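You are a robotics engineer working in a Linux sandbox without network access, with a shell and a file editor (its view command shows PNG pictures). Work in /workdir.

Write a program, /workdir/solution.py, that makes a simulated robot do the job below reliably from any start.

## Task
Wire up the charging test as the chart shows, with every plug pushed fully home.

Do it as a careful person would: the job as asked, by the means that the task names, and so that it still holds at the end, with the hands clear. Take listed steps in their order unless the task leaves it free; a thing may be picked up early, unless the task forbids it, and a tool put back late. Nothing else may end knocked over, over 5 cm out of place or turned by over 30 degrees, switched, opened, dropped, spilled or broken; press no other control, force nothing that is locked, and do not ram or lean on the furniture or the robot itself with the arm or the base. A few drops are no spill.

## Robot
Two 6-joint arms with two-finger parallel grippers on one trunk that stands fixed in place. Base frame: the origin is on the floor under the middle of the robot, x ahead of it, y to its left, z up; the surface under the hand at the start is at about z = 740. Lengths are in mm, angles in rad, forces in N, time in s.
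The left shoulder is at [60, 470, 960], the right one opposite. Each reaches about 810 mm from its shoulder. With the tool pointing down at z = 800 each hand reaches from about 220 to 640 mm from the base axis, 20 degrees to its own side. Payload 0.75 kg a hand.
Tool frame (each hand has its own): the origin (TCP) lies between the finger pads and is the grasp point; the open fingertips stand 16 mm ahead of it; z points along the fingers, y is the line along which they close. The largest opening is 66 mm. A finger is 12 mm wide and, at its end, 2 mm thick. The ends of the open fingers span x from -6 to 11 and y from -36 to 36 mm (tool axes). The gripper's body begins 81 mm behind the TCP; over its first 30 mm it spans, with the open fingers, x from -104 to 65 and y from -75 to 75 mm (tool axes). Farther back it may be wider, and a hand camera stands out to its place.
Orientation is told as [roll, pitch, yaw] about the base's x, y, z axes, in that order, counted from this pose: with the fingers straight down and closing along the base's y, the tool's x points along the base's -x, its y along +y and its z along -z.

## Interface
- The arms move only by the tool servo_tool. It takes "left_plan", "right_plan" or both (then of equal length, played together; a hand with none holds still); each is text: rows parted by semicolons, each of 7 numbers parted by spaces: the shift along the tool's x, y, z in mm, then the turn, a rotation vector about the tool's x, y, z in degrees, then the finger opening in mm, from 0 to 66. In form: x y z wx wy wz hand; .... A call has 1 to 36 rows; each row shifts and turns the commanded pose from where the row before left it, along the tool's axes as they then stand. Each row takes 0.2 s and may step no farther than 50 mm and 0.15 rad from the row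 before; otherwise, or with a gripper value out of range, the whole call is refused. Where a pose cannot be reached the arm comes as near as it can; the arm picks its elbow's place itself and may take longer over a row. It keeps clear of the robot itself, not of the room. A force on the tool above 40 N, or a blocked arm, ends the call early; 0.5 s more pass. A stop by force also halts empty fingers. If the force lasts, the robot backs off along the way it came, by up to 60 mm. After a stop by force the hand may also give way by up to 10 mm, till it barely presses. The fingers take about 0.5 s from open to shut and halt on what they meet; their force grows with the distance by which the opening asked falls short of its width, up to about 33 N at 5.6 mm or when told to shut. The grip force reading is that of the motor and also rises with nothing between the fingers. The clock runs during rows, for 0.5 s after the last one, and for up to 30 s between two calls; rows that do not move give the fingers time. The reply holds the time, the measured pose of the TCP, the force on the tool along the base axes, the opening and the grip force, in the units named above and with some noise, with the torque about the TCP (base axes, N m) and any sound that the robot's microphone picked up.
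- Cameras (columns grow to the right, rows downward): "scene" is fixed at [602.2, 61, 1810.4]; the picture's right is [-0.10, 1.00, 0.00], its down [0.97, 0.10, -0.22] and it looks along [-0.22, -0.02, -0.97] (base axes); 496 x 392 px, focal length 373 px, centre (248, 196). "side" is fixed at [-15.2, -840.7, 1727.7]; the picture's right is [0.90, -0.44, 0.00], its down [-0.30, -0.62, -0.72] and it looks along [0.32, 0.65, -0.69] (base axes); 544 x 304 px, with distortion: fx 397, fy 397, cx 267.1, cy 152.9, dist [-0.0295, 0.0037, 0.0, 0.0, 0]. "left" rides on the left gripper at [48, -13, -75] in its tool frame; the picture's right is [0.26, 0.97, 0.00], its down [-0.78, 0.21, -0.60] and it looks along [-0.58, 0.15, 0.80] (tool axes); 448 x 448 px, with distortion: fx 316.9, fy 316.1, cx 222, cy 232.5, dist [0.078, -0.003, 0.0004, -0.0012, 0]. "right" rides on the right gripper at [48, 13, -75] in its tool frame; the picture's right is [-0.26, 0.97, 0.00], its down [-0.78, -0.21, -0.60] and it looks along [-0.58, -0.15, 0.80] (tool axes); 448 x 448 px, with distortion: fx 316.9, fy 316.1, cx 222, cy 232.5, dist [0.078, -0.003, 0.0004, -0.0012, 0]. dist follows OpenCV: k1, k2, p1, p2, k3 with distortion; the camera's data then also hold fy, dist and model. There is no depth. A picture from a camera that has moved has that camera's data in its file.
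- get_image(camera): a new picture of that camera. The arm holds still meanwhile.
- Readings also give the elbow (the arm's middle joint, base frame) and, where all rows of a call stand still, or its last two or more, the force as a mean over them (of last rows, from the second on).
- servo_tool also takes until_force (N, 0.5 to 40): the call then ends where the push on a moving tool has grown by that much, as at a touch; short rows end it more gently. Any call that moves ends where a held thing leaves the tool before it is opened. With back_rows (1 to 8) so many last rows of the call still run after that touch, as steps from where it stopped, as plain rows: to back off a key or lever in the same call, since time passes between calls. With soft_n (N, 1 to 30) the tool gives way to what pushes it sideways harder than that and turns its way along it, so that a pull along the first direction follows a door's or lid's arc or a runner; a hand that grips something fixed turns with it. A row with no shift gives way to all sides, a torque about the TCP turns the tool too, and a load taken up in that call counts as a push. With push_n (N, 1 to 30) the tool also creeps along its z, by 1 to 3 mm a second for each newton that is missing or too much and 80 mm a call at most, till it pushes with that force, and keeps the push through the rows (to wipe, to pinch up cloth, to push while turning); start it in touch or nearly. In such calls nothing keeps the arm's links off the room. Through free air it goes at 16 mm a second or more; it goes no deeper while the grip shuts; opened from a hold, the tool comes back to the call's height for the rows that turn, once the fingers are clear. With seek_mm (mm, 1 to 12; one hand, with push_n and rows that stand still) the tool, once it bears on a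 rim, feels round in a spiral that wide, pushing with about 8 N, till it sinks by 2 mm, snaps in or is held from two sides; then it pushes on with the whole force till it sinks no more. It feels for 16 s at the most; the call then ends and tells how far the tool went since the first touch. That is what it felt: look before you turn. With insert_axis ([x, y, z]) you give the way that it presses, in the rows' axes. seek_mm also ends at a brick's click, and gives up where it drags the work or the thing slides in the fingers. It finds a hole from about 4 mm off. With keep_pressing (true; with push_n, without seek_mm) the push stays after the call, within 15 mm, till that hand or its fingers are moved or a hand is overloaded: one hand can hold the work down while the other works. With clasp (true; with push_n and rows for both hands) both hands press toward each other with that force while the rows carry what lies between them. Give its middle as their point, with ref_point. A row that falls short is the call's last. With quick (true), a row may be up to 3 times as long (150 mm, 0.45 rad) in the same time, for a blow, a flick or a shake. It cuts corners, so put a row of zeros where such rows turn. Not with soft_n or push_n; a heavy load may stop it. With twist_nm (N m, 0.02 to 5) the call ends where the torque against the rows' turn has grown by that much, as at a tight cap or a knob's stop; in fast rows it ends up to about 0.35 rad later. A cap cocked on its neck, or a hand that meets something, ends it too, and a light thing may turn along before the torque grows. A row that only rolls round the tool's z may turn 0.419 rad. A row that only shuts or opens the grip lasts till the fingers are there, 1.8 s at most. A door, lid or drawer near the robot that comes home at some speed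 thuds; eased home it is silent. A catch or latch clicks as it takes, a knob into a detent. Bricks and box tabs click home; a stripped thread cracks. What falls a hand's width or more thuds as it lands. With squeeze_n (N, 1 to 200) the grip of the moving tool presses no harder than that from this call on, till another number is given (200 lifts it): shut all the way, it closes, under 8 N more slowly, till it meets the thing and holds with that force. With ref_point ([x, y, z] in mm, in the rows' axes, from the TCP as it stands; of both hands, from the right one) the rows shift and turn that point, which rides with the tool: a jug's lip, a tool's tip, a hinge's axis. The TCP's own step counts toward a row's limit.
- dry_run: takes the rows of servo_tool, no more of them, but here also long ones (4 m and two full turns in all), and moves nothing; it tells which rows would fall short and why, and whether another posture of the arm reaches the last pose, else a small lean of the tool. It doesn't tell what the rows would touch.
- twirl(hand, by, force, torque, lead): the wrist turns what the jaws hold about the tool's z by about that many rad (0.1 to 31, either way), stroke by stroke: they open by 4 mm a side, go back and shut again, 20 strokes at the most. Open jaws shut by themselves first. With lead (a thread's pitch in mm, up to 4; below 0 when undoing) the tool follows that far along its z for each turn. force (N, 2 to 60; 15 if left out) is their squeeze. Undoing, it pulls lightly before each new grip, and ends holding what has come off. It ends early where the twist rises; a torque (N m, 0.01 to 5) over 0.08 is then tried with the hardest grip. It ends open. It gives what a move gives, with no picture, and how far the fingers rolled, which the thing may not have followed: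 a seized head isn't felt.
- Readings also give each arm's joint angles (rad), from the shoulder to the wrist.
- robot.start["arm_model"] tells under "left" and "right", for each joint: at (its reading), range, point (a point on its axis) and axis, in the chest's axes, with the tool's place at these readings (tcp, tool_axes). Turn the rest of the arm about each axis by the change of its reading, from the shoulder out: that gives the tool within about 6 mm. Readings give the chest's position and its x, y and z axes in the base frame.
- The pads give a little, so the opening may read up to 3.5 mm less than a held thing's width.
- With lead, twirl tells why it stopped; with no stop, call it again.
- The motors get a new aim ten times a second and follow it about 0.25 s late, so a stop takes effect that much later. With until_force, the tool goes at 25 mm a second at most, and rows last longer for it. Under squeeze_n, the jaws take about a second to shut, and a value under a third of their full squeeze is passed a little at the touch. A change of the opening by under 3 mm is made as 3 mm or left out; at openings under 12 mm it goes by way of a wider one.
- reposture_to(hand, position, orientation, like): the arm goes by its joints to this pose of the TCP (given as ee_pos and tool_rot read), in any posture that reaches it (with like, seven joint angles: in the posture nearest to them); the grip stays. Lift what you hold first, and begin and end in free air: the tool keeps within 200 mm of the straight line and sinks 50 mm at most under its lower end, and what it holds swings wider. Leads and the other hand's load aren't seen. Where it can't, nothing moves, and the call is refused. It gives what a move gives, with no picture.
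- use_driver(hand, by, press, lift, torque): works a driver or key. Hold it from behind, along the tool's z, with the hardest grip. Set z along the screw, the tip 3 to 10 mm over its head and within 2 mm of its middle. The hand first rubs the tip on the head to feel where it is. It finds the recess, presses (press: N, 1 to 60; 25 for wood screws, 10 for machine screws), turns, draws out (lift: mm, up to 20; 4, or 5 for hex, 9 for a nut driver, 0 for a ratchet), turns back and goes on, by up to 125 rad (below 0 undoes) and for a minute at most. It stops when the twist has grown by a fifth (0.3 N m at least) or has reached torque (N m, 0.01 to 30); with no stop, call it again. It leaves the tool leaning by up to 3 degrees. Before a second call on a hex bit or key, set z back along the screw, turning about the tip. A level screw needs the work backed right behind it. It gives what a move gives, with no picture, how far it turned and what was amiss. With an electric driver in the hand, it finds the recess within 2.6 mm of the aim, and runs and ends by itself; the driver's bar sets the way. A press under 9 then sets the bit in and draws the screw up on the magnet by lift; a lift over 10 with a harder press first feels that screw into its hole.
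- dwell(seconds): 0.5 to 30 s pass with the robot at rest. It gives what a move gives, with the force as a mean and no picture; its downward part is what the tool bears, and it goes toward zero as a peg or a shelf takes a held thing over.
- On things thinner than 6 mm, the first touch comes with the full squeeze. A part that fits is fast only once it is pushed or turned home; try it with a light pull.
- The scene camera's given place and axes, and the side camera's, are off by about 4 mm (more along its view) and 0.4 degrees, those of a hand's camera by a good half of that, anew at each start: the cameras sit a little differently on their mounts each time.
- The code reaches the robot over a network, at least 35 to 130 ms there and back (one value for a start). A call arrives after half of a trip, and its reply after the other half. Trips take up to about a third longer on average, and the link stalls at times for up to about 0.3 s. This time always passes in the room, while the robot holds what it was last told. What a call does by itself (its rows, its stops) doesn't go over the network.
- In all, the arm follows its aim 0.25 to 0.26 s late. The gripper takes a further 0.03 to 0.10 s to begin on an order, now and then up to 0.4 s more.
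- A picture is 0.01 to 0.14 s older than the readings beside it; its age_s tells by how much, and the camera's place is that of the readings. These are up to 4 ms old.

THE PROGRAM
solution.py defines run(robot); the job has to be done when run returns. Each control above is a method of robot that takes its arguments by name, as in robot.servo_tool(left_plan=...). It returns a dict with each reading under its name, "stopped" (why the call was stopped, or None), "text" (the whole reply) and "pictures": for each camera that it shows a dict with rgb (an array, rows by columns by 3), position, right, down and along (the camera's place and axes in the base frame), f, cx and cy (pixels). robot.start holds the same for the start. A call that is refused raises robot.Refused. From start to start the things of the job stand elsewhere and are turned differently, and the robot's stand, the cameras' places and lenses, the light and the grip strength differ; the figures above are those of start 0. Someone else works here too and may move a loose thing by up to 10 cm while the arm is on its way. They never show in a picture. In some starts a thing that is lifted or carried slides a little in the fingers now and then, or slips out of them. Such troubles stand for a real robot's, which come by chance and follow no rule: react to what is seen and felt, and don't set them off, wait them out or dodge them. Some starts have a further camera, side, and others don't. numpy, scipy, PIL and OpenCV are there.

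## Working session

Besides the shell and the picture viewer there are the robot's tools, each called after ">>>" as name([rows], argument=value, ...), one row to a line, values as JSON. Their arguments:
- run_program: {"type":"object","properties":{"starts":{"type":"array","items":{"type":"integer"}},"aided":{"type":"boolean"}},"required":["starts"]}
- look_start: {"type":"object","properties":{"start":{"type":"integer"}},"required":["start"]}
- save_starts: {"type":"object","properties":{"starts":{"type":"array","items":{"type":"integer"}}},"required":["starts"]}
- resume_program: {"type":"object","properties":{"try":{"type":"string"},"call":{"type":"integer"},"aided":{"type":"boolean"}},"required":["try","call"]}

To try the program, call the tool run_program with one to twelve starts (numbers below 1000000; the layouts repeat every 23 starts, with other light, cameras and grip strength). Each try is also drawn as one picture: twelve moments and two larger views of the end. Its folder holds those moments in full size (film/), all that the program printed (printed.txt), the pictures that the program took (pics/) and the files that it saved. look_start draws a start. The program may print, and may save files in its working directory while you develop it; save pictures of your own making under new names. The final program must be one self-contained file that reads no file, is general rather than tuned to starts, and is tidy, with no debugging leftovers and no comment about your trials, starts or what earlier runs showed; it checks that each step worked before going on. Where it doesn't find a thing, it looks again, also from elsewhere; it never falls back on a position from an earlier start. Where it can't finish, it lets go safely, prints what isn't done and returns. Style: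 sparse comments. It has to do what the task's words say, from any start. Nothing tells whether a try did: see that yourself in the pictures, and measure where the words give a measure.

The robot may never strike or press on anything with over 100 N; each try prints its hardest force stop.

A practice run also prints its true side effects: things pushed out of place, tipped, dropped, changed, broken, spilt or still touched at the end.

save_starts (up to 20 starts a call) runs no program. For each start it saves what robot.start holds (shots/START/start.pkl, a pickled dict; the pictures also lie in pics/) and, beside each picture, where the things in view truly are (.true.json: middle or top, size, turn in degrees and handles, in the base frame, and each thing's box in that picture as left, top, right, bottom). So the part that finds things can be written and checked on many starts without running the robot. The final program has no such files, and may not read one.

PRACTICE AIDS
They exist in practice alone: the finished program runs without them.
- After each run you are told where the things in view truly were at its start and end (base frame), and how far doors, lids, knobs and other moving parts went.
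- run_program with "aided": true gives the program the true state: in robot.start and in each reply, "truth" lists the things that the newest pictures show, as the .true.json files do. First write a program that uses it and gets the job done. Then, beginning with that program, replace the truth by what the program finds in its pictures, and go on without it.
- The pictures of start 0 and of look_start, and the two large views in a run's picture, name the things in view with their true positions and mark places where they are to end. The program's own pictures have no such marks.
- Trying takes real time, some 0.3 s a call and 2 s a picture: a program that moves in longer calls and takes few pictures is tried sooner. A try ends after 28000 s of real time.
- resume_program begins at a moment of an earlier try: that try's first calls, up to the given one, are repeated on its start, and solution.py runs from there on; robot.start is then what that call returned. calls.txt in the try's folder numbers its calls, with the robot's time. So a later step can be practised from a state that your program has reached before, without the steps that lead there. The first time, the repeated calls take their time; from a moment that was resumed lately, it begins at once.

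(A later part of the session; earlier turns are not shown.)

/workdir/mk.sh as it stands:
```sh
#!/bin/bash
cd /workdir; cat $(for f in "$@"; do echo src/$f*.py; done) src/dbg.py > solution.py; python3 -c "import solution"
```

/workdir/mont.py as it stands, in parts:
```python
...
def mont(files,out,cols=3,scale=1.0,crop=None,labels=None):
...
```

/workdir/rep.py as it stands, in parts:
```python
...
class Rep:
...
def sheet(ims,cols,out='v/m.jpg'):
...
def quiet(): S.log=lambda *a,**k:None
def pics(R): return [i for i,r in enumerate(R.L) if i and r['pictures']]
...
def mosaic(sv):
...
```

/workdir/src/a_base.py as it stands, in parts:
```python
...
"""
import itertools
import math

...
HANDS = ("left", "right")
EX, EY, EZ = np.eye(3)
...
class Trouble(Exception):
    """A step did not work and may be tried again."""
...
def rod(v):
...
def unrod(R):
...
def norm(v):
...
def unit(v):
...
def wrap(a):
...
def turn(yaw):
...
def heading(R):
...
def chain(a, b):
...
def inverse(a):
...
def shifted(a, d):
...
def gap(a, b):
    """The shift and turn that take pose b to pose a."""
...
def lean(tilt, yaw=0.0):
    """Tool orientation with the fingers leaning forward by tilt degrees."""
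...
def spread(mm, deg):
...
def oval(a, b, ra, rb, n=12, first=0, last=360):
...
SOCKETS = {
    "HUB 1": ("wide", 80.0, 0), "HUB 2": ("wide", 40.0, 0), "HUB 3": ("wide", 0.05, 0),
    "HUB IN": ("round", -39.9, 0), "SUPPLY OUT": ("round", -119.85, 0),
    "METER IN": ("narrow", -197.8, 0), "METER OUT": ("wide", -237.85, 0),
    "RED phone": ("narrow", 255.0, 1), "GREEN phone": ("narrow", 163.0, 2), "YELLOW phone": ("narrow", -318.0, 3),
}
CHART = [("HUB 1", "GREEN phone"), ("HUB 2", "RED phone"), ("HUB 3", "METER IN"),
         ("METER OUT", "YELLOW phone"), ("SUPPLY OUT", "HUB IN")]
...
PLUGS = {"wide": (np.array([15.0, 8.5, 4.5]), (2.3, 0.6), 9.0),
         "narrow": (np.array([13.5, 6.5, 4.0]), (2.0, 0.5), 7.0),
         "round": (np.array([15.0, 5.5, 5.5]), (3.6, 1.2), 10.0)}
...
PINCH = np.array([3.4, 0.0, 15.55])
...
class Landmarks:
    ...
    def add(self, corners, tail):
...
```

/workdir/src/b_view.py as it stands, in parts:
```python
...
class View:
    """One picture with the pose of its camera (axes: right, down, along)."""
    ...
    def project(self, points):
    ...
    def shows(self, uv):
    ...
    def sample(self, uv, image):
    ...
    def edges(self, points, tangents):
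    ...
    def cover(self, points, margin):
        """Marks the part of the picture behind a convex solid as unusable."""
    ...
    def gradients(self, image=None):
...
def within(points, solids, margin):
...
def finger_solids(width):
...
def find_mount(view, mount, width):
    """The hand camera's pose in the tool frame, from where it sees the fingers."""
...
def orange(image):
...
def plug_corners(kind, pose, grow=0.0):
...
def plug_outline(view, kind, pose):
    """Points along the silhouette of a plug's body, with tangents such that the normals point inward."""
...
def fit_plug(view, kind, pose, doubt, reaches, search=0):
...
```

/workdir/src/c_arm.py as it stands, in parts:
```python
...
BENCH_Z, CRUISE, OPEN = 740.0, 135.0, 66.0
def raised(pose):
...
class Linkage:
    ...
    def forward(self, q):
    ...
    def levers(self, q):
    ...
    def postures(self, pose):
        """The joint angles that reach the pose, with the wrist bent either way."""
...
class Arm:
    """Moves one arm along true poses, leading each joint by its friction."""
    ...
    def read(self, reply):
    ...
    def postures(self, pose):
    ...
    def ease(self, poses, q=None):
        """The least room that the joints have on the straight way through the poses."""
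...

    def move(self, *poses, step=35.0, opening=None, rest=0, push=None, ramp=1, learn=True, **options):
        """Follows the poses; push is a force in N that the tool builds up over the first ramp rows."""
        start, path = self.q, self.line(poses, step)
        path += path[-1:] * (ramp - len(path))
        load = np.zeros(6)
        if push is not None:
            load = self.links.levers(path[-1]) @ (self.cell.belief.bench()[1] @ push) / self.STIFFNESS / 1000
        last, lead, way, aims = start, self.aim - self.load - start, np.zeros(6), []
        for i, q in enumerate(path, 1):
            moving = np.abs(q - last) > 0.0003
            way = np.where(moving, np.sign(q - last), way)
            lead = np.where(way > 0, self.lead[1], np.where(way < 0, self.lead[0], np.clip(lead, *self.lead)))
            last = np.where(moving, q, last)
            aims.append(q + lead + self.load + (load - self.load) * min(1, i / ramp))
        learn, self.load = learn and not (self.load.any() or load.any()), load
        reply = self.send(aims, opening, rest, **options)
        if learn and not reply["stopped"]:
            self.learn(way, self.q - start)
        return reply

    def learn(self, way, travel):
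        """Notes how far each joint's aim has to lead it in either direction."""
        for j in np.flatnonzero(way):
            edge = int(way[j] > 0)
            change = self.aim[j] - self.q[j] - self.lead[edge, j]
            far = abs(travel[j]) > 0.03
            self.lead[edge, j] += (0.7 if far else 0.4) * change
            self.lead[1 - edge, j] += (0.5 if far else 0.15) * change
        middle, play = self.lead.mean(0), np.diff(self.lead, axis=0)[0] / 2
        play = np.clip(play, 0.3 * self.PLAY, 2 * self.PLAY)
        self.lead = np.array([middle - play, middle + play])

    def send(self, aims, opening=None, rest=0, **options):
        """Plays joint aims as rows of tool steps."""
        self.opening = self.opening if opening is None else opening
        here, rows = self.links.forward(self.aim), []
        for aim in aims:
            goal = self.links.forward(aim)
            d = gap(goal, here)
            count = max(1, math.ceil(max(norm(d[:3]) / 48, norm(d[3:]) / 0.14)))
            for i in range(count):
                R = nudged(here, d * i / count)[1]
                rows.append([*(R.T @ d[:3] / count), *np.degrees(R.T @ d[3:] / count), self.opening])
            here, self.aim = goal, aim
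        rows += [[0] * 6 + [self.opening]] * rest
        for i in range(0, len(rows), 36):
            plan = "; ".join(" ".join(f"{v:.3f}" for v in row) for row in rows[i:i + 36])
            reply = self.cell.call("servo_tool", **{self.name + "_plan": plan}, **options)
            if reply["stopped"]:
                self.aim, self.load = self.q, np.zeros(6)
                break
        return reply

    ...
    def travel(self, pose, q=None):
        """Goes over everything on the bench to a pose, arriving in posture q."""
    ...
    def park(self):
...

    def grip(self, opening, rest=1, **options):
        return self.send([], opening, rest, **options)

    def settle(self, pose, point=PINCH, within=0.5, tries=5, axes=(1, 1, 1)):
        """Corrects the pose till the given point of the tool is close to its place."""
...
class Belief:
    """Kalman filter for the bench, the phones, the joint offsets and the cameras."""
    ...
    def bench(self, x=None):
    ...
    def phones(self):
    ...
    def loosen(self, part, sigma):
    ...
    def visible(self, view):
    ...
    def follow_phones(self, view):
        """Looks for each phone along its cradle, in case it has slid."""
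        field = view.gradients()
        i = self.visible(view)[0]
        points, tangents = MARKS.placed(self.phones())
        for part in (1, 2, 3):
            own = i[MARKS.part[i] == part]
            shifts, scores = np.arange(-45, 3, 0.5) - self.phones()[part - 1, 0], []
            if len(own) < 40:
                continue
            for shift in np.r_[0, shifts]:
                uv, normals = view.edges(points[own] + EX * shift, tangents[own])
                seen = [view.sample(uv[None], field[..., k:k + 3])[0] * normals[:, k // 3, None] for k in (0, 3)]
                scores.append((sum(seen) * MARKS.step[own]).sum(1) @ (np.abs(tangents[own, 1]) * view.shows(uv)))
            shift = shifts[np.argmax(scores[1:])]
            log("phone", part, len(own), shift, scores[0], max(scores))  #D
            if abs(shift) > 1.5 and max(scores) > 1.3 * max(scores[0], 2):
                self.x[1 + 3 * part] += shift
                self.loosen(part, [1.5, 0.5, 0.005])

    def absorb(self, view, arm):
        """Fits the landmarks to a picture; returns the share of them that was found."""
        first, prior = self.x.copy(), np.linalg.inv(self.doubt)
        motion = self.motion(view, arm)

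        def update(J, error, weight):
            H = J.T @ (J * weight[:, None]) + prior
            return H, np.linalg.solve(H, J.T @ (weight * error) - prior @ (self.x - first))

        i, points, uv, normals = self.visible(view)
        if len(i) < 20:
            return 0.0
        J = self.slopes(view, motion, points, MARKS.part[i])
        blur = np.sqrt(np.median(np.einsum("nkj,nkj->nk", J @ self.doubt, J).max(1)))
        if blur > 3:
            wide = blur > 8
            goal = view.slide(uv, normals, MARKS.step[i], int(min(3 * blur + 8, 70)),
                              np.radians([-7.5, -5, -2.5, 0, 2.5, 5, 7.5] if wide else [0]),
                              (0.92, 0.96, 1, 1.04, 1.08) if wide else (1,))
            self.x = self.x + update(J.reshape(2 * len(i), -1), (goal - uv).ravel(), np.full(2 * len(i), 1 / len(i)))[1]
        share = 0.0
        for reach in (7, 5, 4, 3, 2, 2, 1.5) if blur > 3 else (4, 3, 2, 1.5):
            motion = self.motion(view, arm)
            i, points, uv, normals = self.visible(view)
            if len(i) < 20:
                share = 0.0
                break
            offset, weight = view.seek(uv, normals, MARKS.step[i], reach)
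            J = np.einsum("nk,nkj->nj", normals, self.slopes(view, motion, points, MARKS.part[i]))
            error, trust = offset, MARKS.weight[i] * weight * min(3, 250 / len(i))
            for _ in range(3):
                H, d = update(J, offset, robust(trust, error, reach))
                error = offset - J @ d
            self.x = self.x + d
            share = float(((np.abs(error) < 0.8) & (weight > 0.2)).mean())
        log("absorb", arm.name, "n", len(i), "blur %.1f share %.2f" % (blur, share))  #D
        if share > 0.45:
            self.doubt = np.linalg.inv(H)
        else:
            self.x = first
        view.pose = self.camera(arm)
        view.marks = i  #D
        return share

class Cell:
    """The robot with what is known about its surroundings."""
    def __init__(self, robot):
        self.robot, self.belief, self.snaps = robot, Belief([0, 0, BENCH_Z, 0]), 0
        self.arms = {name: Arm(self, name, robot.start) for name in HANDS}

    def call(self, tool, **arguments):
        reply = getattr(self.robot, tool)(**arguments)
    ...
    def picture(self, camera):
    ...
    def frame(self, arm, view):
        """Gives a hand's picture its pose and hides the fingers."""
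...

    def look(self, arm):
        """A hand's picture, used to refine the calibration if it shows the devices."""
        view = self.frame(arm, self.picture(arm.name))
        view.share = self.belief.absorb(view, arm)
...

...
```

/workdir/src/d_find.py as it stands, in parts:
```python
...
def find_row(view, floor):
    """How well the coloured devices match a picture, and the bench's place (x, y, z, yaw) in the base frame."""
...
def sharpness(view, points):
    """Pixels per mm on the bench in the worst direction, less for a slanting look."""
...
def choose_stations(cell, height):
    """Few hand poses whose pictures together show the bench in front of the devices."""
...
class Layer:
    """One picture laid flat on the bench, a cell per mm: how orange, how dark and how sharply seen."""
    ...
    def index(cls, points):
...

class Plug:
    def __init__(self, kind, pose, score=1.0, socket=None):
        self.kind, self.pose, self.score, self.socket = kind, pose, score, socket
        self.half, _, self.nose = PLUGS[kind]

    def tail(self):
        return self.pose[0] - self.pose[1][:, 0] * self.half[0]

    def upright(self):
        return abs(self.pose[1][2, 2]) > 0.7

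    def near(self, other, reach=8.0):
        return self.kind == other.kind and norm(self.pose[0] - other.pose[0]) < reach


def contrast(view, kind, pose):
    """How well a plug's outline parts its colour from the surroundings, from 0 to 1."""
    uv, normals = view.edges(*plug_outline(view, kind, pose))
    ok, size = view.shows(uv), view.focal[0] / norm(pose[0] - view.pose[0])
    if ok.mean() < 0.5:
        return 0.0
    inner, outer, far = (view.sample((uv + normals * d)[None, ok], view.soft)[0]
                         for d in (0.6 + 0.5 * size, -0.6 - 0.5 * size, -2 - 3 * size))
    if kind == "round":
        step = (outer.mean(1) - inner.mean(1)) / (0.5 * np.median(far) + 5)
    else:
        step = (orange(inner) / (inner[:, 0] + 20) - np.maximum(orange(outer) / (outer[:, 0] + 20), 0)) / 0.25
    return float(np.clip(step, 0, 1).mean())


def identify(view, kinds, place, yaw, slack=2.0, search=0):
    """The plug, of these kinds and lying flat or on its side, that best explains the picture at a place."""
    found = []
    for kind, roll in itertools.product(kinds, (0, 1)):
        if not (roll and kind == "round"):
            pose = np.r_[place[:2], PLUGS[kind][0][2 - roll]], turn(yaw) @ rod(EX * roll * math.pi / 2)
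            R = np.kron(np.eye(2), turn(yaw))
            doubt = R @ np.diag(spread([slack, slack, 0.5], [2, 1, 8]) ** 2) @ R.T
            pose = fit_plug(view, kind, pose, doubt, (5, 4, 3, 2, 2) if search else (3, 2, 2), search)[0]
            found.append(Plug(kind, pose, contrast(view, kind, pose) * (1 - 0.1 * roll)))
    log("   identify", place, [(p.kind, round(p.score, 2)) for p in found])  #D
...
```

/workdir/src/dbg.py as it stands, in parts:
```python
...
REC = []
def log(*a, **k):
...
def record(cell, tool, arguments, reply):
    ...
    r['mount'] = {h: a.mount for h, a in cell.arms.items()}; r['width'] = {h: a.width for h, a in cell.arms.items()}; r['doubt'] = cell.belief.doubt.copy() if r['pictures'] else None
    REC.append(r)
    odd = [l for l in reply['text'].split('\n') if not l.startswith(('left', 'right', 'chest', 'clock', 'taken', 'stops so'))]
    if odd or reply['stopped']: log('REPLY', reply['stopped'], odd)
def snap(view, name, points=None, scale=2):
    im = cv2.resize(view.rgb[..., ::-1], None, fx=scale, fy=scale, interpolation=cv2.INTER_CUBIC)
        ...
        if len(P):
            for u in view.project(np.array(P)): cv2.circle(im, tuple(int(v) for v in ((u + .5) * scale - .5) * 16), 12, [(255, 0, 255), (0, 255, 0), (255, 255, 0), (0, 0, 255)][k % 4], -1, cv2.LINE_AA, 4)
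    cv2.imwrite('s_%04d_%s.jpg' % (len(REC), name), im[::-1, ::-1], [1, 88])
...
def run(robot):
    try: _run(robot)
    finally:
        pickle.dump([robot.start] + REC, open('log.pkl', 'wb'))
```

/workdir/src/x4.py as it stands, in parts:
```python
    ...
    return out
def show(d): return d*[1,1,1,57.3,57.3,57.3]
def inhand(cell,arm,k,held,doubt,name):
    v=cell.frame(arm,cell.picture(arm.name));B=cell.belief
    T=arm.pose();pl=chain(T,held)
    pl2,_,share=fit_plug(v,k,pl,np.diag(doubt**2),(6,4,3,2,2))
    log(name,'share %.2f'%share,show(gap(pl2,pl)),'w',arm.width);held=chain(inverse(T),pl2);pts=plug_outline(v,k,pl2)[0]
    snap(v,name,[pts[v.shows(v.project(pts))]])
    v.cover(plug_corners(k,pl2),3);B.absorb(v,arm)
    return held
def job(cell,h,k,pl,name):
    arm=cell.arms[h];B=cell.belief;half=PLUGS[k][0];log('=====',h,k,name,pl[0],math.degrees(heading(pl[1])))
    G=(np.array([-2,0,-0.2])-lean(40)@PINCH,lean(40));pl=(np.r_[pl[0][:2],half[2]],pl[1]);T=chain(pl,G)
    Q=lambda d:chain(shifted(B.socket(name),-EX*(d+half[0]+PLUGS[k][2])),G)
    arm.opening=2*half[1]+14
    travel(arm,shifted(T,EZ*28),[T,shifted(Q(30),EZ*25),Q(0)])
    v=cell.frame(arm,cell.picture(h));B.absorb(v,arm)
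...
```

```bash
cd /workdir && ls runs/012_start0/*.jpg | head -30 | tr '\n' ' '; python3 - <<'E'
from tools import *
f=sorted(glob.glob('/workdir/runs/012_start0/s_*.jpg'));f=[x for x in f if 'scene' not in x]
pick=[x for x in f if any(k in x for k in ('above','_at','touch','after'))]
mont(pick[:12],'v/a.jpg',4,0.62,crop=(150,250,750,850))
E
sed -n 1,200p runs/012_start0/say.txt | grep -v "^(\|absorb" | sed -n 10,60p | cut -c1-150
```

```text
runs/012_start0/s_0015_scene.jpg runs/012_start0/s_0017_above.jpg runs/012_start0/s_0022_at.jpg runs/012_start0/s_0024_shut.jpg runs/012_start0/s_0026_pre.jpg runs/012_start0/s_0032_pre.jpg runs/012_start0/s_0041_touch.jpg runs/012_start0/s_0050_dither.jpg runs/012_start0/s_0055_after.jpg runs/012_start0/s_0057_scene.jpg runs/012_start0/s_0061_above.jpg runs/012_start0/s_0068_at.jpg runs/012_start0/s_0070_shut.jpg runs/012_start0/s_0072_pre.jpg runs/012_start0/s_0078_pre.jpg runs/012_start0/s_0085_touch.jpg runs/012_start0/s_0094_dither.jpg runs/012_start0/s_0099_after.jpg runs/012_start0/s_0103_scene.jpg runs/012_start0/s_0105_above.jpg runs/012_start0/s_0111_at.jpg runs/012_start0/s_0113_shut.jpg runs/012_start0/s_0115_pre.jpg runs/012_start0/s_0118_pre.jpg runs/012_start0/s_0123_touch.jpg runs/012_start0/s_0125_dither.jpg runs/012_start0/s_0130_in.jpg runs/012_start0/s_0132_relaxed.jpg runs/012_start0/s_0135_after.jpg runs/012_start0/s_0137_scene.jpg [15] ===== left narrow RED phone [-103.35  278.06    3.93] -16.0
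[17] table 1.0 [ 0.6  -0.81  0.55 -0.45 -0.08 -0.51]
[21] miss 0.731896389308938 [ 0.16 -0.69 -0.16 -0.06 -0.12  0.14] [ 0.4 -1.2  1.5]
[22] at 0.9821428571428571 [-0.43  0.05  0.54  0.17  0.11  0.39]
[23] w 11.9 [0.  0.3 5. ]
[24] shut share 1.00 [ 0.07 -0.21  0.35 -0.06 -0.07  0.24] w 11.9
[26] pre share 1.00 [ 0.03 -0.02  0.09  0.04 -0.3  -0.03] w 11.9
[32] pre share 1.00 [ 0.02 -0.06  0.02 -0.03  0.01 -0.07] w 11.9
[32] held [ 1.49 -0.27 15.39] [-14.23  -0.22  28.55]
[38] settle 2.09006633816465 [ 0.07 -0.95  1.79 -0.08 -0.53 -0.23]
[39] touch [ 1.06 -1.39  0.56 -0.27 -0.1   0.  ] [-7.9  4.1  6.5]
[40] push3 [ 1.51 -1.49  0.57 -0.02 -0.11  0.16] [-10.9   1.4   6.3]
[41] touch share 1.00 [-0.   -0.04 -0.03 -0.01  0.4  -0.05] w 11.9
[41]    seen [ 1.43 -1.08  0.28  0.08  0.25  0.14] [-14.12  -0.28  28.68]
[42] dither 0.6 [ 1.35 -1.22  0.49 -0.01 -0.1  -0.05] [-8.1  3.1  3.8]
[43] dither 1 [ 2.03 -1.52  0.39 -0.19 -0.1  -0.32] [-11.3   3.    5.6]
[44] dither 1.4 [ 1.73 -1.36  0.39 -0.19 -0.09 -0.2 ] [-8.   2.   4.1]
[45] dither 1.8 [ 2.11 -1.46  0.29 -0.03 -0.05  0.28] [-11.9   5.1   4.6]
[46] dither 2.2 [ 2.   -1.49  0.13  0.05  0.12  0.06] [-12.4   4.6   4.4]
[47] dither 2.6 [ 1.8  -1.32 -0.13  0.05 -0.04  0.01] [-9.1  2.3  4.4]
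[48] dither 3 [ 1.38 -1.1  -0.12  0.13 -0.08 -0.2 ] [-9.6  2.7  4.6]
[49] dither 3.5 [ 1.23  0.08 -0.07  0.26 -0.24  0.08] [-10.8   3.8   5.7]
[50] dither share 1.00 [ 0.04 -0.    0.12 -0.02 -0.95  0.  ] w 11.9
[50]    seen [ 1.44  0.42  0.35  0.3  -1.2   0.15] [-14.44  -0.28  28.35]
[55] after 0.10909090909090909 [ 0.87 -6.18  5.49 -0.45 -0.79 -0.8 ]
[57]
[57] ===== left wide HUB 2 [-72.84 374.55   3.8 ] -5.0
[57] swing 0.09312574256607892 [ 0.29  0.1   2.34  1.65 -0.12 -1.48]
[61] table 1.0 [ 0.32 -1.1   0.73 -0.29  0.24 -0.15]
[67] miss 0.7048283870361249 [ 0.52 -0.4  -0.25  0.15 -0.01 -0.43] [-3.9  0.2  3.9]
[68] at 0.9655172413793104 [-0.36  0.14  0.47  0.18  0.37  0.1 ]
[69] w 15.9 [-3.8  1.1  2.6]
[70] shut share 0.86 [-0.05 -0.47  0.4  -0.51 -0.2  -0.78] w 15.9
[72] pre share 1.00 [ 0.03  0.02  0.1  -0.04 -0.91  0.23] w 15.9
[78] pre share 1.00 [-0.06  0.03 -0.09  0.11 -0.23  0.01] w 15.9
[78] held [ 1.75 -0.43 15.2 ] [-16.9   -0.65  30.3 ]
[82] settle 0.502286445932468 [-0.65  0.28  0.1   0.03 -0.12  0.29]
[83] touch [-0.56 -0.78  0.22  0.13 -0.06 -0.16] [-6.3  8.3  1.8]
[84] push3 [ 0.48 -0.7  -0.05 -0.36  0.16  0.07] [ 1.2 -4.4 -2.1]
[85] touch share 1.00 [-0.03  0.08 -0.05  0.01  0.18  0.09] w 15.9
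[85]    seen [ 0.38 -0.14  0.16 -0.39  0.33  0.21] [-16.8   -0.53  30.38]
[86] dither 0.6 [ 1.81  0.06  0.17  0.24 -0.06 -0.32] [-7.3  5.8  1.5]
[87] dither 1 [ 2.11 -0.15  0.16  0.16 -0.06 -0.28] [-2.8 -0.2  0.2]
[88] dither 1.4 [ 2.06 -0.26  0.12  0.25  0.12 -0.44] [-8.1  5.8  2.1]
[89] dither 1.8 [ 2.12 -0.43  0.03  0.34  0.24 -0.38] [-10.8   9.4   3.3]
[90] dither 2.2 [ 2.12 -0.31  0.15  0.35 -0.   -0.66] [-9.8  7.7  0.7]
[91] dither 2.6 [ 1.81 -0.25  0.07 -0.04  0.11 -0.36] [-5.8  2.4 -0.5]
[92] dither 3 [ 1.7   0.15  0.06  0.28  0.11 -0.06] [-10.4   9.1   1.4]
[93] dither 3.5 [ 1.97  0.1   0.06  0.28 -0.07 -0.11] [-8.4  8.3  1.3]
[94] dither share 1.00 [-0.04  0.03 -0.06 -0.01 -0.02  0.23] w 15.7
[94]    seen [ 2.    0.36  0.17  0.24 -0.09  0.11] [-16.73  -0.4   30.39]
```

View /workdir/v/a.jpg

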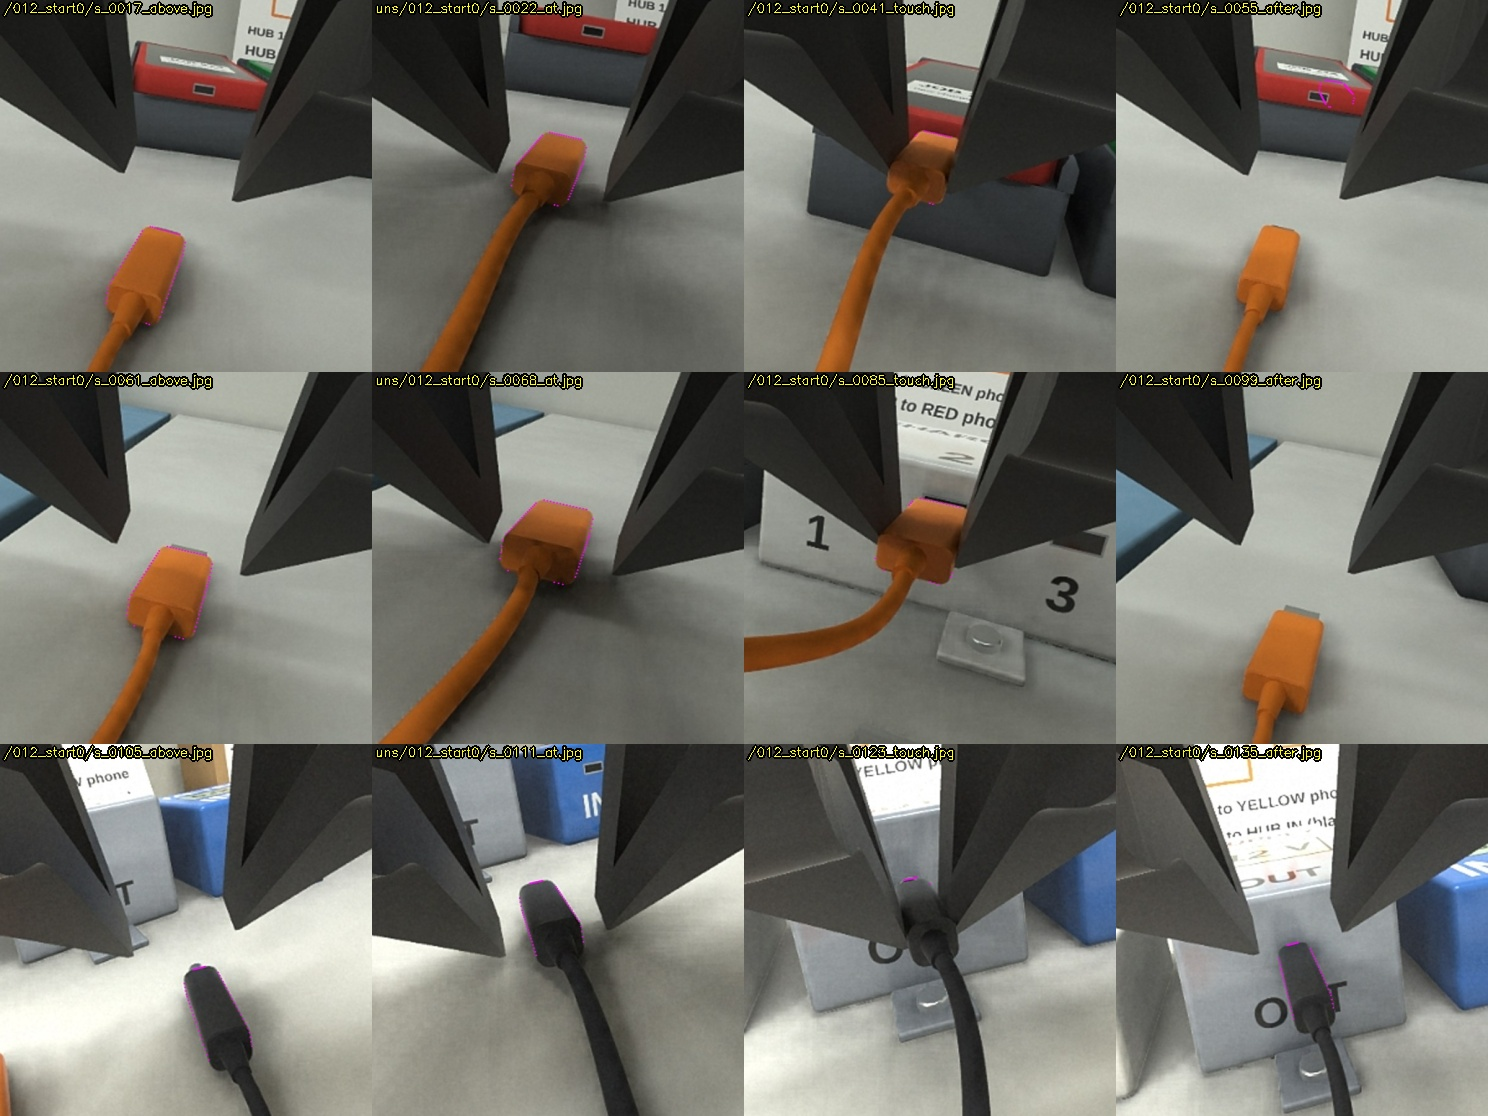

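```bash
cd /workdir && python3 - <<'E'
p='src/d_find.py';s=open(p).read()
s=s[:s.index('class Plug:')]
s+='''class Plug:
    def __init__(self, kind, pose, score=1.0, socket=None):
        self.kind, self.pose, self.score, self.socket = kind, pose, score, socket
        self.half, _, self.nose = PLUGS[kind]

    def tail(self):
        return self.pose[0] - self.pose[1][:, 0] * self.half[0]

    def upright(self):
        return abs(self.pose[1][2, 2]) > 0.7

    def level(self):
        return self.pose[0], turn(heading(self.pose[1]))

    def across(self):
        return 2 * self.half[1 if self.upright() else 2]

    def near(self, other):
        return self.kind == other.kind and norm(self.pose[0] - other.pose[0]) < 8

    def solid(self):
        return np.array([self.pose[0] - self.half, self.pose[0] + self.half])


def contrast(view, kind, pose):
    """How well a plug's outline parts its colour from the surroundings, from 0 to 1."""
    uv, normals = view.edges(*plug_outline(view, kind, pose))
    ok, size = view.shows(uv), view.focal[0] / norm(pose[0] - view.pose[0])
    if ok.mean() < 0.4:
        return 0.0
    inner, outer, far = (view.sample((uv + normals * d)[None, ok], view.soft)[0]
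                         for d in (0.8 + 0.5 * size, -0.8 - 0.5 * size, -2 - 3 * size))
    if kind == "round":
        step = (outer.mean(1) - inner.mean(1)) / (0.45 * np.median(far) + 5)
    else:
        step = (orange(inner) / (inner[:, 0] + 20) - np.maximum(orange(outer) / (outer[:, 0] + 20), 0)) / 0.22
    return float(np.clip(step, 0, 1).mean())


def identify(view, kind, place, yaw, slack=2.0, search=0):
    """The plug of a kind, lying flat or on its side, that best explains the picture at a place."""
    found, R = [], np.kron(np.eye(2), turn(yaw))
    doubt = R @ np.diag(spread([slack, slack, 0.6], [2, 0.8, 8]) ** 2) @ R.T
    for roll in (0,) if kind == "round" else (0, 1):
        pose = np.r_[place[:2], PLUGS[kind][0][2 - roll]], turn(yaw) @ rod(EX * roll * math.pi / 2)
        pose = fit_plug(view, kind, pose, doubt, (5, 4, 3, 2, 2) if search else (3, 2, 2), search)[0]
        found.append(Plug(kind, pose, contrast(view, kind, pose) * (1 - 0.1 * roll)))
    return max(found, key=lambda plug: plug.score)


def cheapest_pairs(costs, count, missing):
    """The cheapest choice of count pairs (row, column) in which no index occurs twice."""
    @functools.lru_cache(None)
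    def solve(free, left):
        if not left or len(free) < 2:
            return missing * left, ()
        options = [solve(free[1:], left)]
        for j in free[1:]:
            pair = min((free[0], j), (j, free[0]), key=lambda p: costs[p])
            if costs[pair] < missing:
                total, rest = solve(tuple(k for k in free[1:] if k != j), left - 1)
                options.append((total + costs[pair], (pair, *rest)))
        return min(options)

    return solve(tuple(range(len(costs))), count)


class Survey:
    """The loose plugs on the bench and the cords between them, from pictures taken above it."""
    LENGTH, STEP = 296.0, 3.0

    def __init__(self, layers):
        self.layers, self.quality = layers, np.array([layer.quality for layer in layers])
        self.colours = {False: np.array([layer.orange for layer in layers]), True: np.array([layer.dark for layer in layers])}
        best = self.quality.argmax(0)[None]
        self.mosaic = {black: np.take_along_axis(maps, best, 0)[0] for black, maps in self.colours.items()}
        self.clutter = np.maximum(*self.mosaic.values())

    def blobs(self, black):
        """Places and headings of things shaped like a plug with a cord at one end."""
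        grid, scores = np.moveaxis(np.indices((81, 81)), 0, -1) - 40.0, []
        yaws, side = np.radians(np.arange(0, 360, 10)), 8 if black else 11
        for yaw in yaws:
            x, y = np.moveaxis(grid @ turn(yaw)[:2, :2], 2, 0)
            y = np.abs(y)
            zones = [(1.0, (np.abs(x) < 13) & (y < side - 4)), (-0.6, (np.abs(x) < 13) & (y > side) & (y < side + 4)),
                     (0.15, (x < -17) & (x > -30) & (y < 1.5)), (-0.25, (x < -18) & (x > -26) & (y > 5) & (y < 9)),
                     (-0.3, (x > 17 + 10 * black) & (x < 23 + 14 * black) & (y < 5))]
            scores.append(cv2.filter2D(self.mosaic[black], -1, sum(w * z / z.sum() for w, z in zones).astype(np.float32)))
        scores = np.array(scores)
        best = scores.max(0)
        peaks = np.argwhere((best > 0.55) & (best == cv2.dilate(best, np.ones((17, 17), np.uint8))))
        peaks = sorted(map(tuple, peaks), key=lambda p: -best[p])[:14]
        return [(p + Layer.CORNER, yaws[scores[:, p[0], p[1]].argmax()]) for p in peaks]

    def candidates(self, kinds):
        """For each thing that may be a plug, what it would be as either end of a lead."""
        found = []
        for place, yaw in self.blobs("round" in kinds):
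            cells = Layer.index(place + oval(0, 0, 16, 16))
            view = max(self.layers, key=lambda layer: layer.quality[cells].min() + layer.quality[cells].mean()).view
            ends = [identify(view, kind, place, yaw) for kind in kinds]
            if max(end.score for end in ends) > 0.45 and not any(ends[0].near(other[0]) for other in found):
                found.append(ends)
            log("   candidate", place, round(math.degrees(yaw)), [(round(p.score, 2), p.upright()) for p in ends])  #D
        return found

    def cord_at(self, points, z, black):
        """How much the pictures speak for a cord at these places and this height."""
        eyes = np.array([layer.view.pose[0] for layer in self.layers])[:, None]
        flat = points + (points - eyes[..., :2]) * (z - 3) / (eyes[..., 2:] - z)
        cells = np.arange(len(eyes))[:, None], *Layer.index(flat)
        weight = self.quality[cells] ** 8
        return ((self.colours[black][cells] * weight).sum(0) + 0.6e-5) / (weight.sum(0) + 1e-5)

    def trace(self, plug, ends):
        """Cost of the best smooth cord of the right length from a plug to each of the ends."""
        bends = np.radians([-24, -16, -10, -5, 0, 5, 10, 16, 24])
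        place, way, cost = plug.tail()[None, :2], np.array([heading(plug.pose[1]) + math.pi]), np.zeros(1)
        best, rise = np.full(len(ends), 70.0), plug.pose[0][2] - 4
        trail, self.paths = [], [None] * len(ends)  #D
        for length in np.arange(self.STEP, self.LENGTH + 40, self.STEP):
            z = 3 + rise * math.cos(min(length / 130, 1) * math.pi / 2) ** 2
            way = (way[:, None] + bends).ravel()
            place = np.repeat(place, len(bends), 0) + self.STEP * np.c_[np.cos(way), np.sin(way)]
            cost = (cost[:, None] + 5 * bends ** 2).ravel() + 2 * (1 - self.cord_at(place, z, plug.kind == "round")) ** 2
            order = np.argsort(cost)
            order = order[cost[order] < cost.min() + 16]
            cell = np.c_[place / 1.5, way / 0.17][order].round().astype(int) @ [1000000, 1000, 1]
            keep = order[np.sort(np.unique(cell, return_index=True)[1])[:1500]]
            place, way, cost = place[keep], way[keep], cost[keep]
            trail.append((place, keep // len(bends)))  #D
            short = (length - self.LENGTH + 0.25 * rise) / (8 if plug.socket else 4)
            for i, end in enumerate(ends if length > 200 else ()):
                miss = (norm(place - end.tail()[:2]) / 2.5) ** 2 + (wrap(way - heading(end.pose[1])) / 0.3) ** 2
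                total = (cost + miss).min() + 8 * math.log(1 + short ** 2 / 8)
                if total < best[i]: self.paths[i] = (trail[:], (cost + miss).argmin(), length)  #D
                best[i] = min(best[i], total)
        return best

    def leads(self, kinds, count, seated, before):
        """Pairs the plugs up by their cords and by what lay there before; gives (end, end, margin) for each lead."""
        ends = [[plug if plug.kind == kind else None for kind in kinds] for plug in seated] + self.candidates(kinds)
        plugs = [max(filter(None, options), key=lambda plug: plug.score) for options in ends]
        cords, self.trails = [], []  #D
        for plug in plugs: cords.append(self.trace(plug, plugs)); self.trails.append(self.paths)  #D
        cords = np.array(cords).reshape(len(plugs), len(plugs))  #D
        #F cords = np.array([self.trace(plug, plugs) for plug in plugs]).reshape(len(plugs), len(plugs))
        cords[:, :len(seated)] = cords[:len(seated)].T - 40
        cords[:len(seated)] = cords[:, :len(seated)].T
        costs = np.full(cords.shape, np.inf)
        for i, j in itertools.permutations(range(len(ends)), 2):
            a, b = ends[i][0], ends[j][1]
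            if a and b and not (a.socket and b.socket):
                known = any(a.near(c) and b.near(d) or a.near(d) and b.near(c) for c, d, _ in before)
                costs[i, j] = (cords[i, j] + cords[j, i]) / 2 + 30 * (2 - a.score - b.score) - 8 * known
        total, chosen = cheapest_pairs(costs, count, 75)
        leads = []
        for i, j in chosen:
            others = costs.copy()
            others[i, j] = others[j, i] = np.inf
            leads.append((ends[i][0], ends[j][1], cheapest_pairs(others, count, 75)[0] - total))
            log("  lead", *[(p.socket or p.pose[0][:2].round(), round(math.degrees(heading(p.pose[1]))), round(p.score, 2)) for p in leads[-1][:2]], "cost %.0f margin %.0f" % (costs[i, j], leads[-1][2]), [t and t[2] for t in (self.trails[i][j], self.trails[j][i])])  #D
        sketch(self, leads, [self.trails[i][j] or self.trails[j][i] for i, j in chosen])  #D
        return leads

    def mess(self, pose, first, last, inner, outer):
        """Area in square mm of cords and plugs in two strips on either side of a pose."""
        ys = np.arange(inner, outer)
        points = np.array([[x, y, 0] for x in np.arange(first, last) for y in np.r_[ys, -ys]])
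        return float(self.clutter[Layer.index(points @ pose[1].T + pose[0])].sum())
'''
open(p,'w').write(s)
p='src/a_base.py';s=open(p).read()
s=s.replace('import itertools\n','import functools\nimport itertools\n')
open(p,'w').write(s)
p='src/c_arm.py';s=open(p).read()
a=s.index('    def move(self');b=s.index('    def learn(self')
s=s[:a]+'''    def move(self, *poses, step=35.0, rest=0, push=0.0, ramp=0):
        """Follows the poses. Over ramp more rows the tool builds up a push in N along x, or first drops it."""
        start, path = self.q, self.line(poses, step)
        load = self.links.levers(path[-1]) @ self.cell.belief.bench()[1][:, 0] * push / self.STIFFNESS / 1000
        last, lead, way, aims = start, self.aim - self.load - start, np.zeros(6), []
        loads = list(np.linspace(self.load, load, ramp + 1)[1:])
        rows = [(q, self.load) for q in path] + [(path[-1], a) for a in loads] if push else \\
            [(start, a) for a in loads] + [(q, load) for q in path]
        for q, extra in rows:
            moving = np.abs(q - last) > 0.0003
            way = np.where(moving, np.sign(q - last), way)
            lead = np.where(way > 0, self.lead[1], np.where(way < 0, self.lead[0], np.clip(lead, *self.lead)))
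            last = np.where(moving, q, last)
            aims.append(q + lead + extra)
        free, self.load = not (push or self.load.any()), rows[-1][1]
        reply = self.send(aims, rest)
        if free and not reply["stopped"]:
            self.learn(way, self.q - start)
        return reply

'''+s[b:]
s=s.replace('''    def send(self, aims, opening=None, rest=0, **options):
        """Plays joint aims as rows of tool steps."""
        self.opening = self.opening if opening is None else opening
''','''    def send(self, aims, rest=0):
        """Plays joint aims as rows of tool steps."""
''').replace(''', **{self.name + "_plan": plan}, **options)''',''', **{self.name + "_plan": plan})''')
s=s.replace('''    def grip(self, opening, rest=1, **options):
        return self.send([], opening, rest, **options)
''','''    def grip(self, opening):
        self.opening = opening
        return self.send([], 2)
''')
s=s.replace('''            change = self.aim[j] - self.q[j] - self.lead[edge, j]
''','''            change = np.clip(self.aim[j] - self.q[j] - self.lead[edge, j], -0.02, 0.02)
''')
open(p,'w').write(s)
E
cat > src/e_hand.py <<'E'


# ---------------------------------------------------------------- handling plugs

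BODY = np.array(list(itertools.product(np.linspace(-104, 65, 7), np.linspace(-75, 75, 9), (-81, -111))))
DECK_X = 170.0
LIFT, STAND_OFF = 62.0, 28.0


def jaws(tilt, flip=0, along=-2.0):
    """The tool's pose in the frame of the plug that it pinches."""
    R = lean(tilt, math.pi * flip)
    return np.array([along, 0, 3.9 * abs(math.sin(math.radians(tilt))) - 2.7]) - R @ PINCH, R


def at_height(pose, z):
    return np.r_[pose[0][:2], z], pose[1]


class Way:
    """One arm's way to take a plug and bring it to a goal, rated by the room that its joints have."""

    def __init__(self, cell, arm, plug, goal, tilt, flip=0):
        self.arm, self.plug, self.goal, self.tilt, self.flip = arm, plug, goal, tilt, flip
        self.rating, self.posture, start = -1.0, None, plug.level()
        route = [chain(pose, jaws(tilt, flip)) for pose in (start, at_height(start, LIFT), at_height(goal, LIFT), goal)]
        ends = route[0], route[-1]
        if all(max(map(arm.links.room, arm.postures(pose))) > 0.06 for pose in ends) and \
                all(cell.clear(arm, shifted(pose, EZ * z), plug) for pose in ends for z in (0, 15, 30)):
            ease, self.posture = max(((arm.ease(route, q), q) for q in arm.postures(raised(route[0]))), key=lambda o: o[0])
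            if ease > 0.06:
                self.rating = 0.4 + min(ease, 0.25) - 0.004 * (40 - tilt) - 0.05 * flip


def best_way(cell, plug, goal, tilts=(40, 32, 24, 15), flips=(0,)):
    ways = [Way(cell, arm, plug, goal, *how) for arm in cell.arms.values() for how in itertools.product(tilts, flips)]
    way = max(ways, key=lambda way: way.rating)
    return way if way.rating > 0 else None


class Hold:
    """A plug in a hand; held is its pose in the tool frame."""

    def __init__(self, cell, arm, plug, held):
        self.cell, self.arm, self.plug, self.held = cell, arm, plug, held
        self.reach = plug.half[0] + plug.nose

    def pose(self):
        return chain(self.arm.pose(), self.held)

    def tool(self, pose):
        return chain(pose, inverse(self.held))

    def move(self, *poses, **how):
        reply = self.arm.move(*map(self.tool, poses), **how)
        if self.arm.width < self.plug.across() - 4.5:
            raise Trouble("the plug slipped out of the fingers")
        return reply

    def look(self, mm, degrees):
        """Finds how the plug lies in the fingers and where the hand is against the devices."""
        view, before = self.cell.frame(self.arm, self.cell.picture(self.arm.name)), self.pose()
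        R = np.kron(np.eye(2), before[1])
        for sigma, reaches in ((spread(mm, degrees), (6, 4, 3, 2, 2)), (spread([4, 0.5, 2], [2, 8, 2]), (22, 14, 8, 4, 2, 2))):
            pose, _, share = fit_plug(view, self.plug.kind, before, R @ np.diag(sigma ** 2) @ R.T, reaches)
            log("   hand %.2f" % share, show(gap(pose, before)), "w", self.arm.width)  #D
            if share > 0.6:
                break
        snap(view, "hand", [plug_outline(view, self.plug.kind, pose)[0]])  #D
        if share > 0.4:
            self.held = chain(inverse(self.arm.pose()), pose)
        view.cover(plug_corners(self.plug.kind, self.pose()), 3)
        self.cell.absorb(view, self.arm)
        return share > 0.4

    def facing(self, socket, depth, aside=(0, 0)):
        """The plug's pose with its tip that deep in a socket."""
        return chain(self.cell.belief.socket(socket), (np.array([depth - self.reach, *aside]), np.eye(3)))

    def tip(self, socket):
        """Where the tip is in the socket's frame."""
        return chain(inverse(self.cell.belief.socket(socket)), chain(self.pose(), (EX * self.reach, np.eye(3))))[0]

    def touched(self, depth):
        """The tip is on the face, not that deep: the plug lies elsewhere along the camera's ray."""
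        ray = unit(self.held[0] + self.held[1][:, 0] * self.plug.half[0] - self.cell.belief.mount(self.arm)[0])
        self.held = shifted(self.held, -ray * depth / (ray @ self.held[1][:, 0]))

    def back_phone(self, socket):
        """Slides a phone that sits forward in its cradle against the back stop."""
        belief, part = self.cell.belief, SOCKETS[socket][2]
        if part and belief.phones()[part - 1, 0] < -2:
            log("back phone", belief.phones()[part - 1])  #D
            self.move(self.facing(socket, -4))
            self.move(self.facing(socket, 0), step=1.5, push=3, ramp=2)
            belief.x[1 + 3 * part] = 0
            belief.loosen(part, [1.5, 0.5, 0.005])
            self.move(self.facing(socket, 0), step=2.5, push=5, ramp=2)
            log("backed", self.tip(socket))  #D

    def press(self, socket):
        """Pushes harder for as long as the plug goes in; tells whether it seems to be home."""
        snaps, first = self.cell.snaps, self.tip(socket)[0]
        for force in (15, 19, 23, 27, 31):
            reply = self.move(shifted(self.pose(), EX * 0.8), push=force, ramp=2)
            depth = self.tip(socket)[0]
            log("   press", force, self.tip(socket), self.arm.force)  #D
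            if self.cell.snaps > snaps:
                return True
            if reply["stopped"] or force >= 19 and depth < 3.5 and depth < first + 1.5:
                break
        return depth > self.plug.nose - 1.5

    def insert(self, socket):
        """Taps the tip on the socket, aiming anew after each miss, and pushes the plug home."""
        grid = np.moveaxis(np.mgrid[-3:3.01:0.1, -3:3.01:0.1], 0, -1)
        chance = np.exp(-0.5 * (norm(grid) / 0.45) ** 2) + 0.03 * np.exp(-0.5 * (norm(grid) / 1.5) ** 2)
        catch, drift, snaps = 0.5 if self.plug.kind == "narrow" else 0.7, np.zeros(2), self.cell.snaps
        for tap in range(16):
            self.back_phone(socket)
            aim = grid.reshape(-1, 2)[cv2.GaussianBlur(chance, (0, 0), 5).argmax()]
            self.move(self.facing(socket, -4, aim - drift), ramp=2)
            before = self.tip(socket)  #D
            self.move(self.facing(socket, 0.3, aim - drift), step=1.5, push=10, ramp=3)
            landed = self.tip(socket)
            log("  tap", tap, "aim", aim, "drift", drift, "from", before, "landed", landed, self.arm.force)  #D
            if self.cell.snaps > snaps or landed[0] > 1.6 and self.press(socket):
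                return
            if not self.look(0.2, [0.5, 2, 0.5]):
                raise Trouble("the plug cannot be made out in the fingers")
            log("   seen", self.tip(socket))  #D
            drift = np.clip(drift + 0.5 * (landed[1:] - aim), -3, 3)
            chance *= 1 - 0.85 / (1 + (np.abs(grid - self.tip(socket)[1:]).max(-1) / catch) ** 6)
            self.touched(np.clip(0.7 * (self.tip(socket)[0] - 0.4), -3, 3))
        raise Trouble("the plug does not go in")

    def release(self):
        """Drops the push, opens the fingers and draws them back."""
        arm = self.arm
        if arm.load.any():
            arm.move(arm.pose(), ramp=4)
        arm.grip(self.plug.across() + 11)
        arm.move(chain(arm.pose(), (-EZ * 36, np.eye(3))), step=12, rest=1)

    def lay(self, pose):
        here, pose = self.pose(), at_height(pose, self.plug.across() / 2 if self.plug.kind == "round" else self.plug.half[2])
        self.move(at_height(here, LIFT), at_height(pose, LIFT), shifted(pose, EZ * 8), step=25)
        self.move(shifted(pose, EZ * 1.5), step=3)
        self.release()


def pinch(cell, arm, plug, grip):
    """Closes in on a plug that has just been seen and shuts the fingers on it."""
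    take = chain(plug.level(), grip)
    arm.settle(shifted(take, EZ * 9), within=1.5, tries=3)
    arm.move(take, step=3)
    miss = arm.settle(take, within=1.1, tries=2)
    view, R = cell.frame(arm, cell.picture(arm.name)), np.kron(np.eye(2), plug.level()[1])
    doubt = R @ np.diag(spread([1.2, 1.2, 0.7], [1, 0.5, 2]) ** 2) @ R.T
    pose, _, share = fit_plug(view, plug.kind, plug.pose, doubt, (7, 4, 3, 2, 2))
    log("  at miss %.1f share %.2f" % (miss, share), show(gap(pose, plug.pose)), show(gap(arm.pose(), take)))  #D
    snap(view, "at", [plug_outline(view, plug.kind, pose)[0]])  #D
    if miss > 4 or share < 0.35:
        raise Trouble("the fingers did not come down around the plug")
    place, R = chain(inverse(arm.pose()), (pose[0], turn(heading(pose[1]))))
    held = place * [1, 0, 1], rod(EY * unrod(R @ grip[1])[1]) @ grip[1].T
    arm.grip(0)
    log("  width", arm.width, plug.across())  #D
    return Hold(cell, arm, plug, held)
E
cat > src/f_job.py <<'E'


# ---------------------------------------------------------------- the job

class Job:
    def __init__(self, robot):
        self.cell, self.hold = Cell(robot), None
        self.stations, self.leads, self.survey = {}, [], None
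        self.failures = dict.fromkeys(CHART, 0)

    def calibrate(self):
        """Finds the cameras on the hands, the devices, and how each arm's readings are off."""
        cell, start = self.cell, self.cell.robot.start["pictures"]
        views = {name: View(picture) for name, picture in start.items()}
        for attempt in range(4):
            fits = {name: find_mount(views[name], cell.arms[name].mount, cell.arms[name].width) for name in HANDS}
            for name, (mount, share) in fits.items():
                if share > 0.7:
                    cell.arms[name].mount = mount
            log("mounts", [f[1] for f in fits.values()])  #D
            rows = [find_row(View(start[c]) if not attempt else cell.picture(c), BENCH_Z) for c in start if c not in HANDS]
            if attempt > 1:
                rows = [find_row(cell.picture(name), BENCH_Z) for name in HANDS]
            score, row = max(rows, key=lambda found: found[0])
            log("row", score, row)  #D
            if score > 0.2 and min(share for _, share in fits.values()) > 0.7:
                cell.belief = Belief(row)
                if all(self.calibrate_arm(arm, views[name]) for name, arm in cell.arms.items()):
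                    return
            cell.belief = Belief([0, 0, BENCH_Z, 0])
            for arm in cell.arms.values():
                arm.opening = OPEN
                arm.travel((np.array([300, (330 - 50 * attempt) * arm.side, 260]), lean(0, -0.15 * attempt * arm.side)))
            views = {name: cell.picture(name) for name in HANDS}
        raise Trouble("the devices were not found")

    def calibrate_arm(self, arm, view):
        cell = self.cell
        cell.belief.absorb(cell.frame(arm, view), arm) if norm(view.given[0] - arm.links.forward(arm.q)[0]) < 110 else None
        cell.take_turn(arm)
        good = 0
        for x, y, z, tilt, yaw in ((-170, 180, 180, 10, 0), (-120, 130, 90, 35, -0.4), (-110, 260, 80, 30, 0.2)):
            pose = np.array([x, y * arm.side, z]), lean(tilt, yaw * arm.side)
            arm.travel(pose, arm.postures(pose)[0])
            good += cell.absorb(cell.frame(arm, cell.picture(arm.name)), arm) > 0.6
        log("calibrated", arm.name, good, cell.belief.x[:13], np.degrees(cell.belief.x[cell.belief.OFFSET[arm.name]]))  #D
        return good >= 2

    def look_around(self, height):
        cell, views = self.cell, []
        if height not in self.stations:
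            self.stations[height] = choose_stations(cell, height)
        for arm, pose in sorted(self.stations[height], key=lambda station: station[0] is not cell.active):
            cell.take_turn(arm)
            arm.opening = OPEN
            arm.travel(pose, arm.postures(pose)[0])
            views.append(cell.look(arm))
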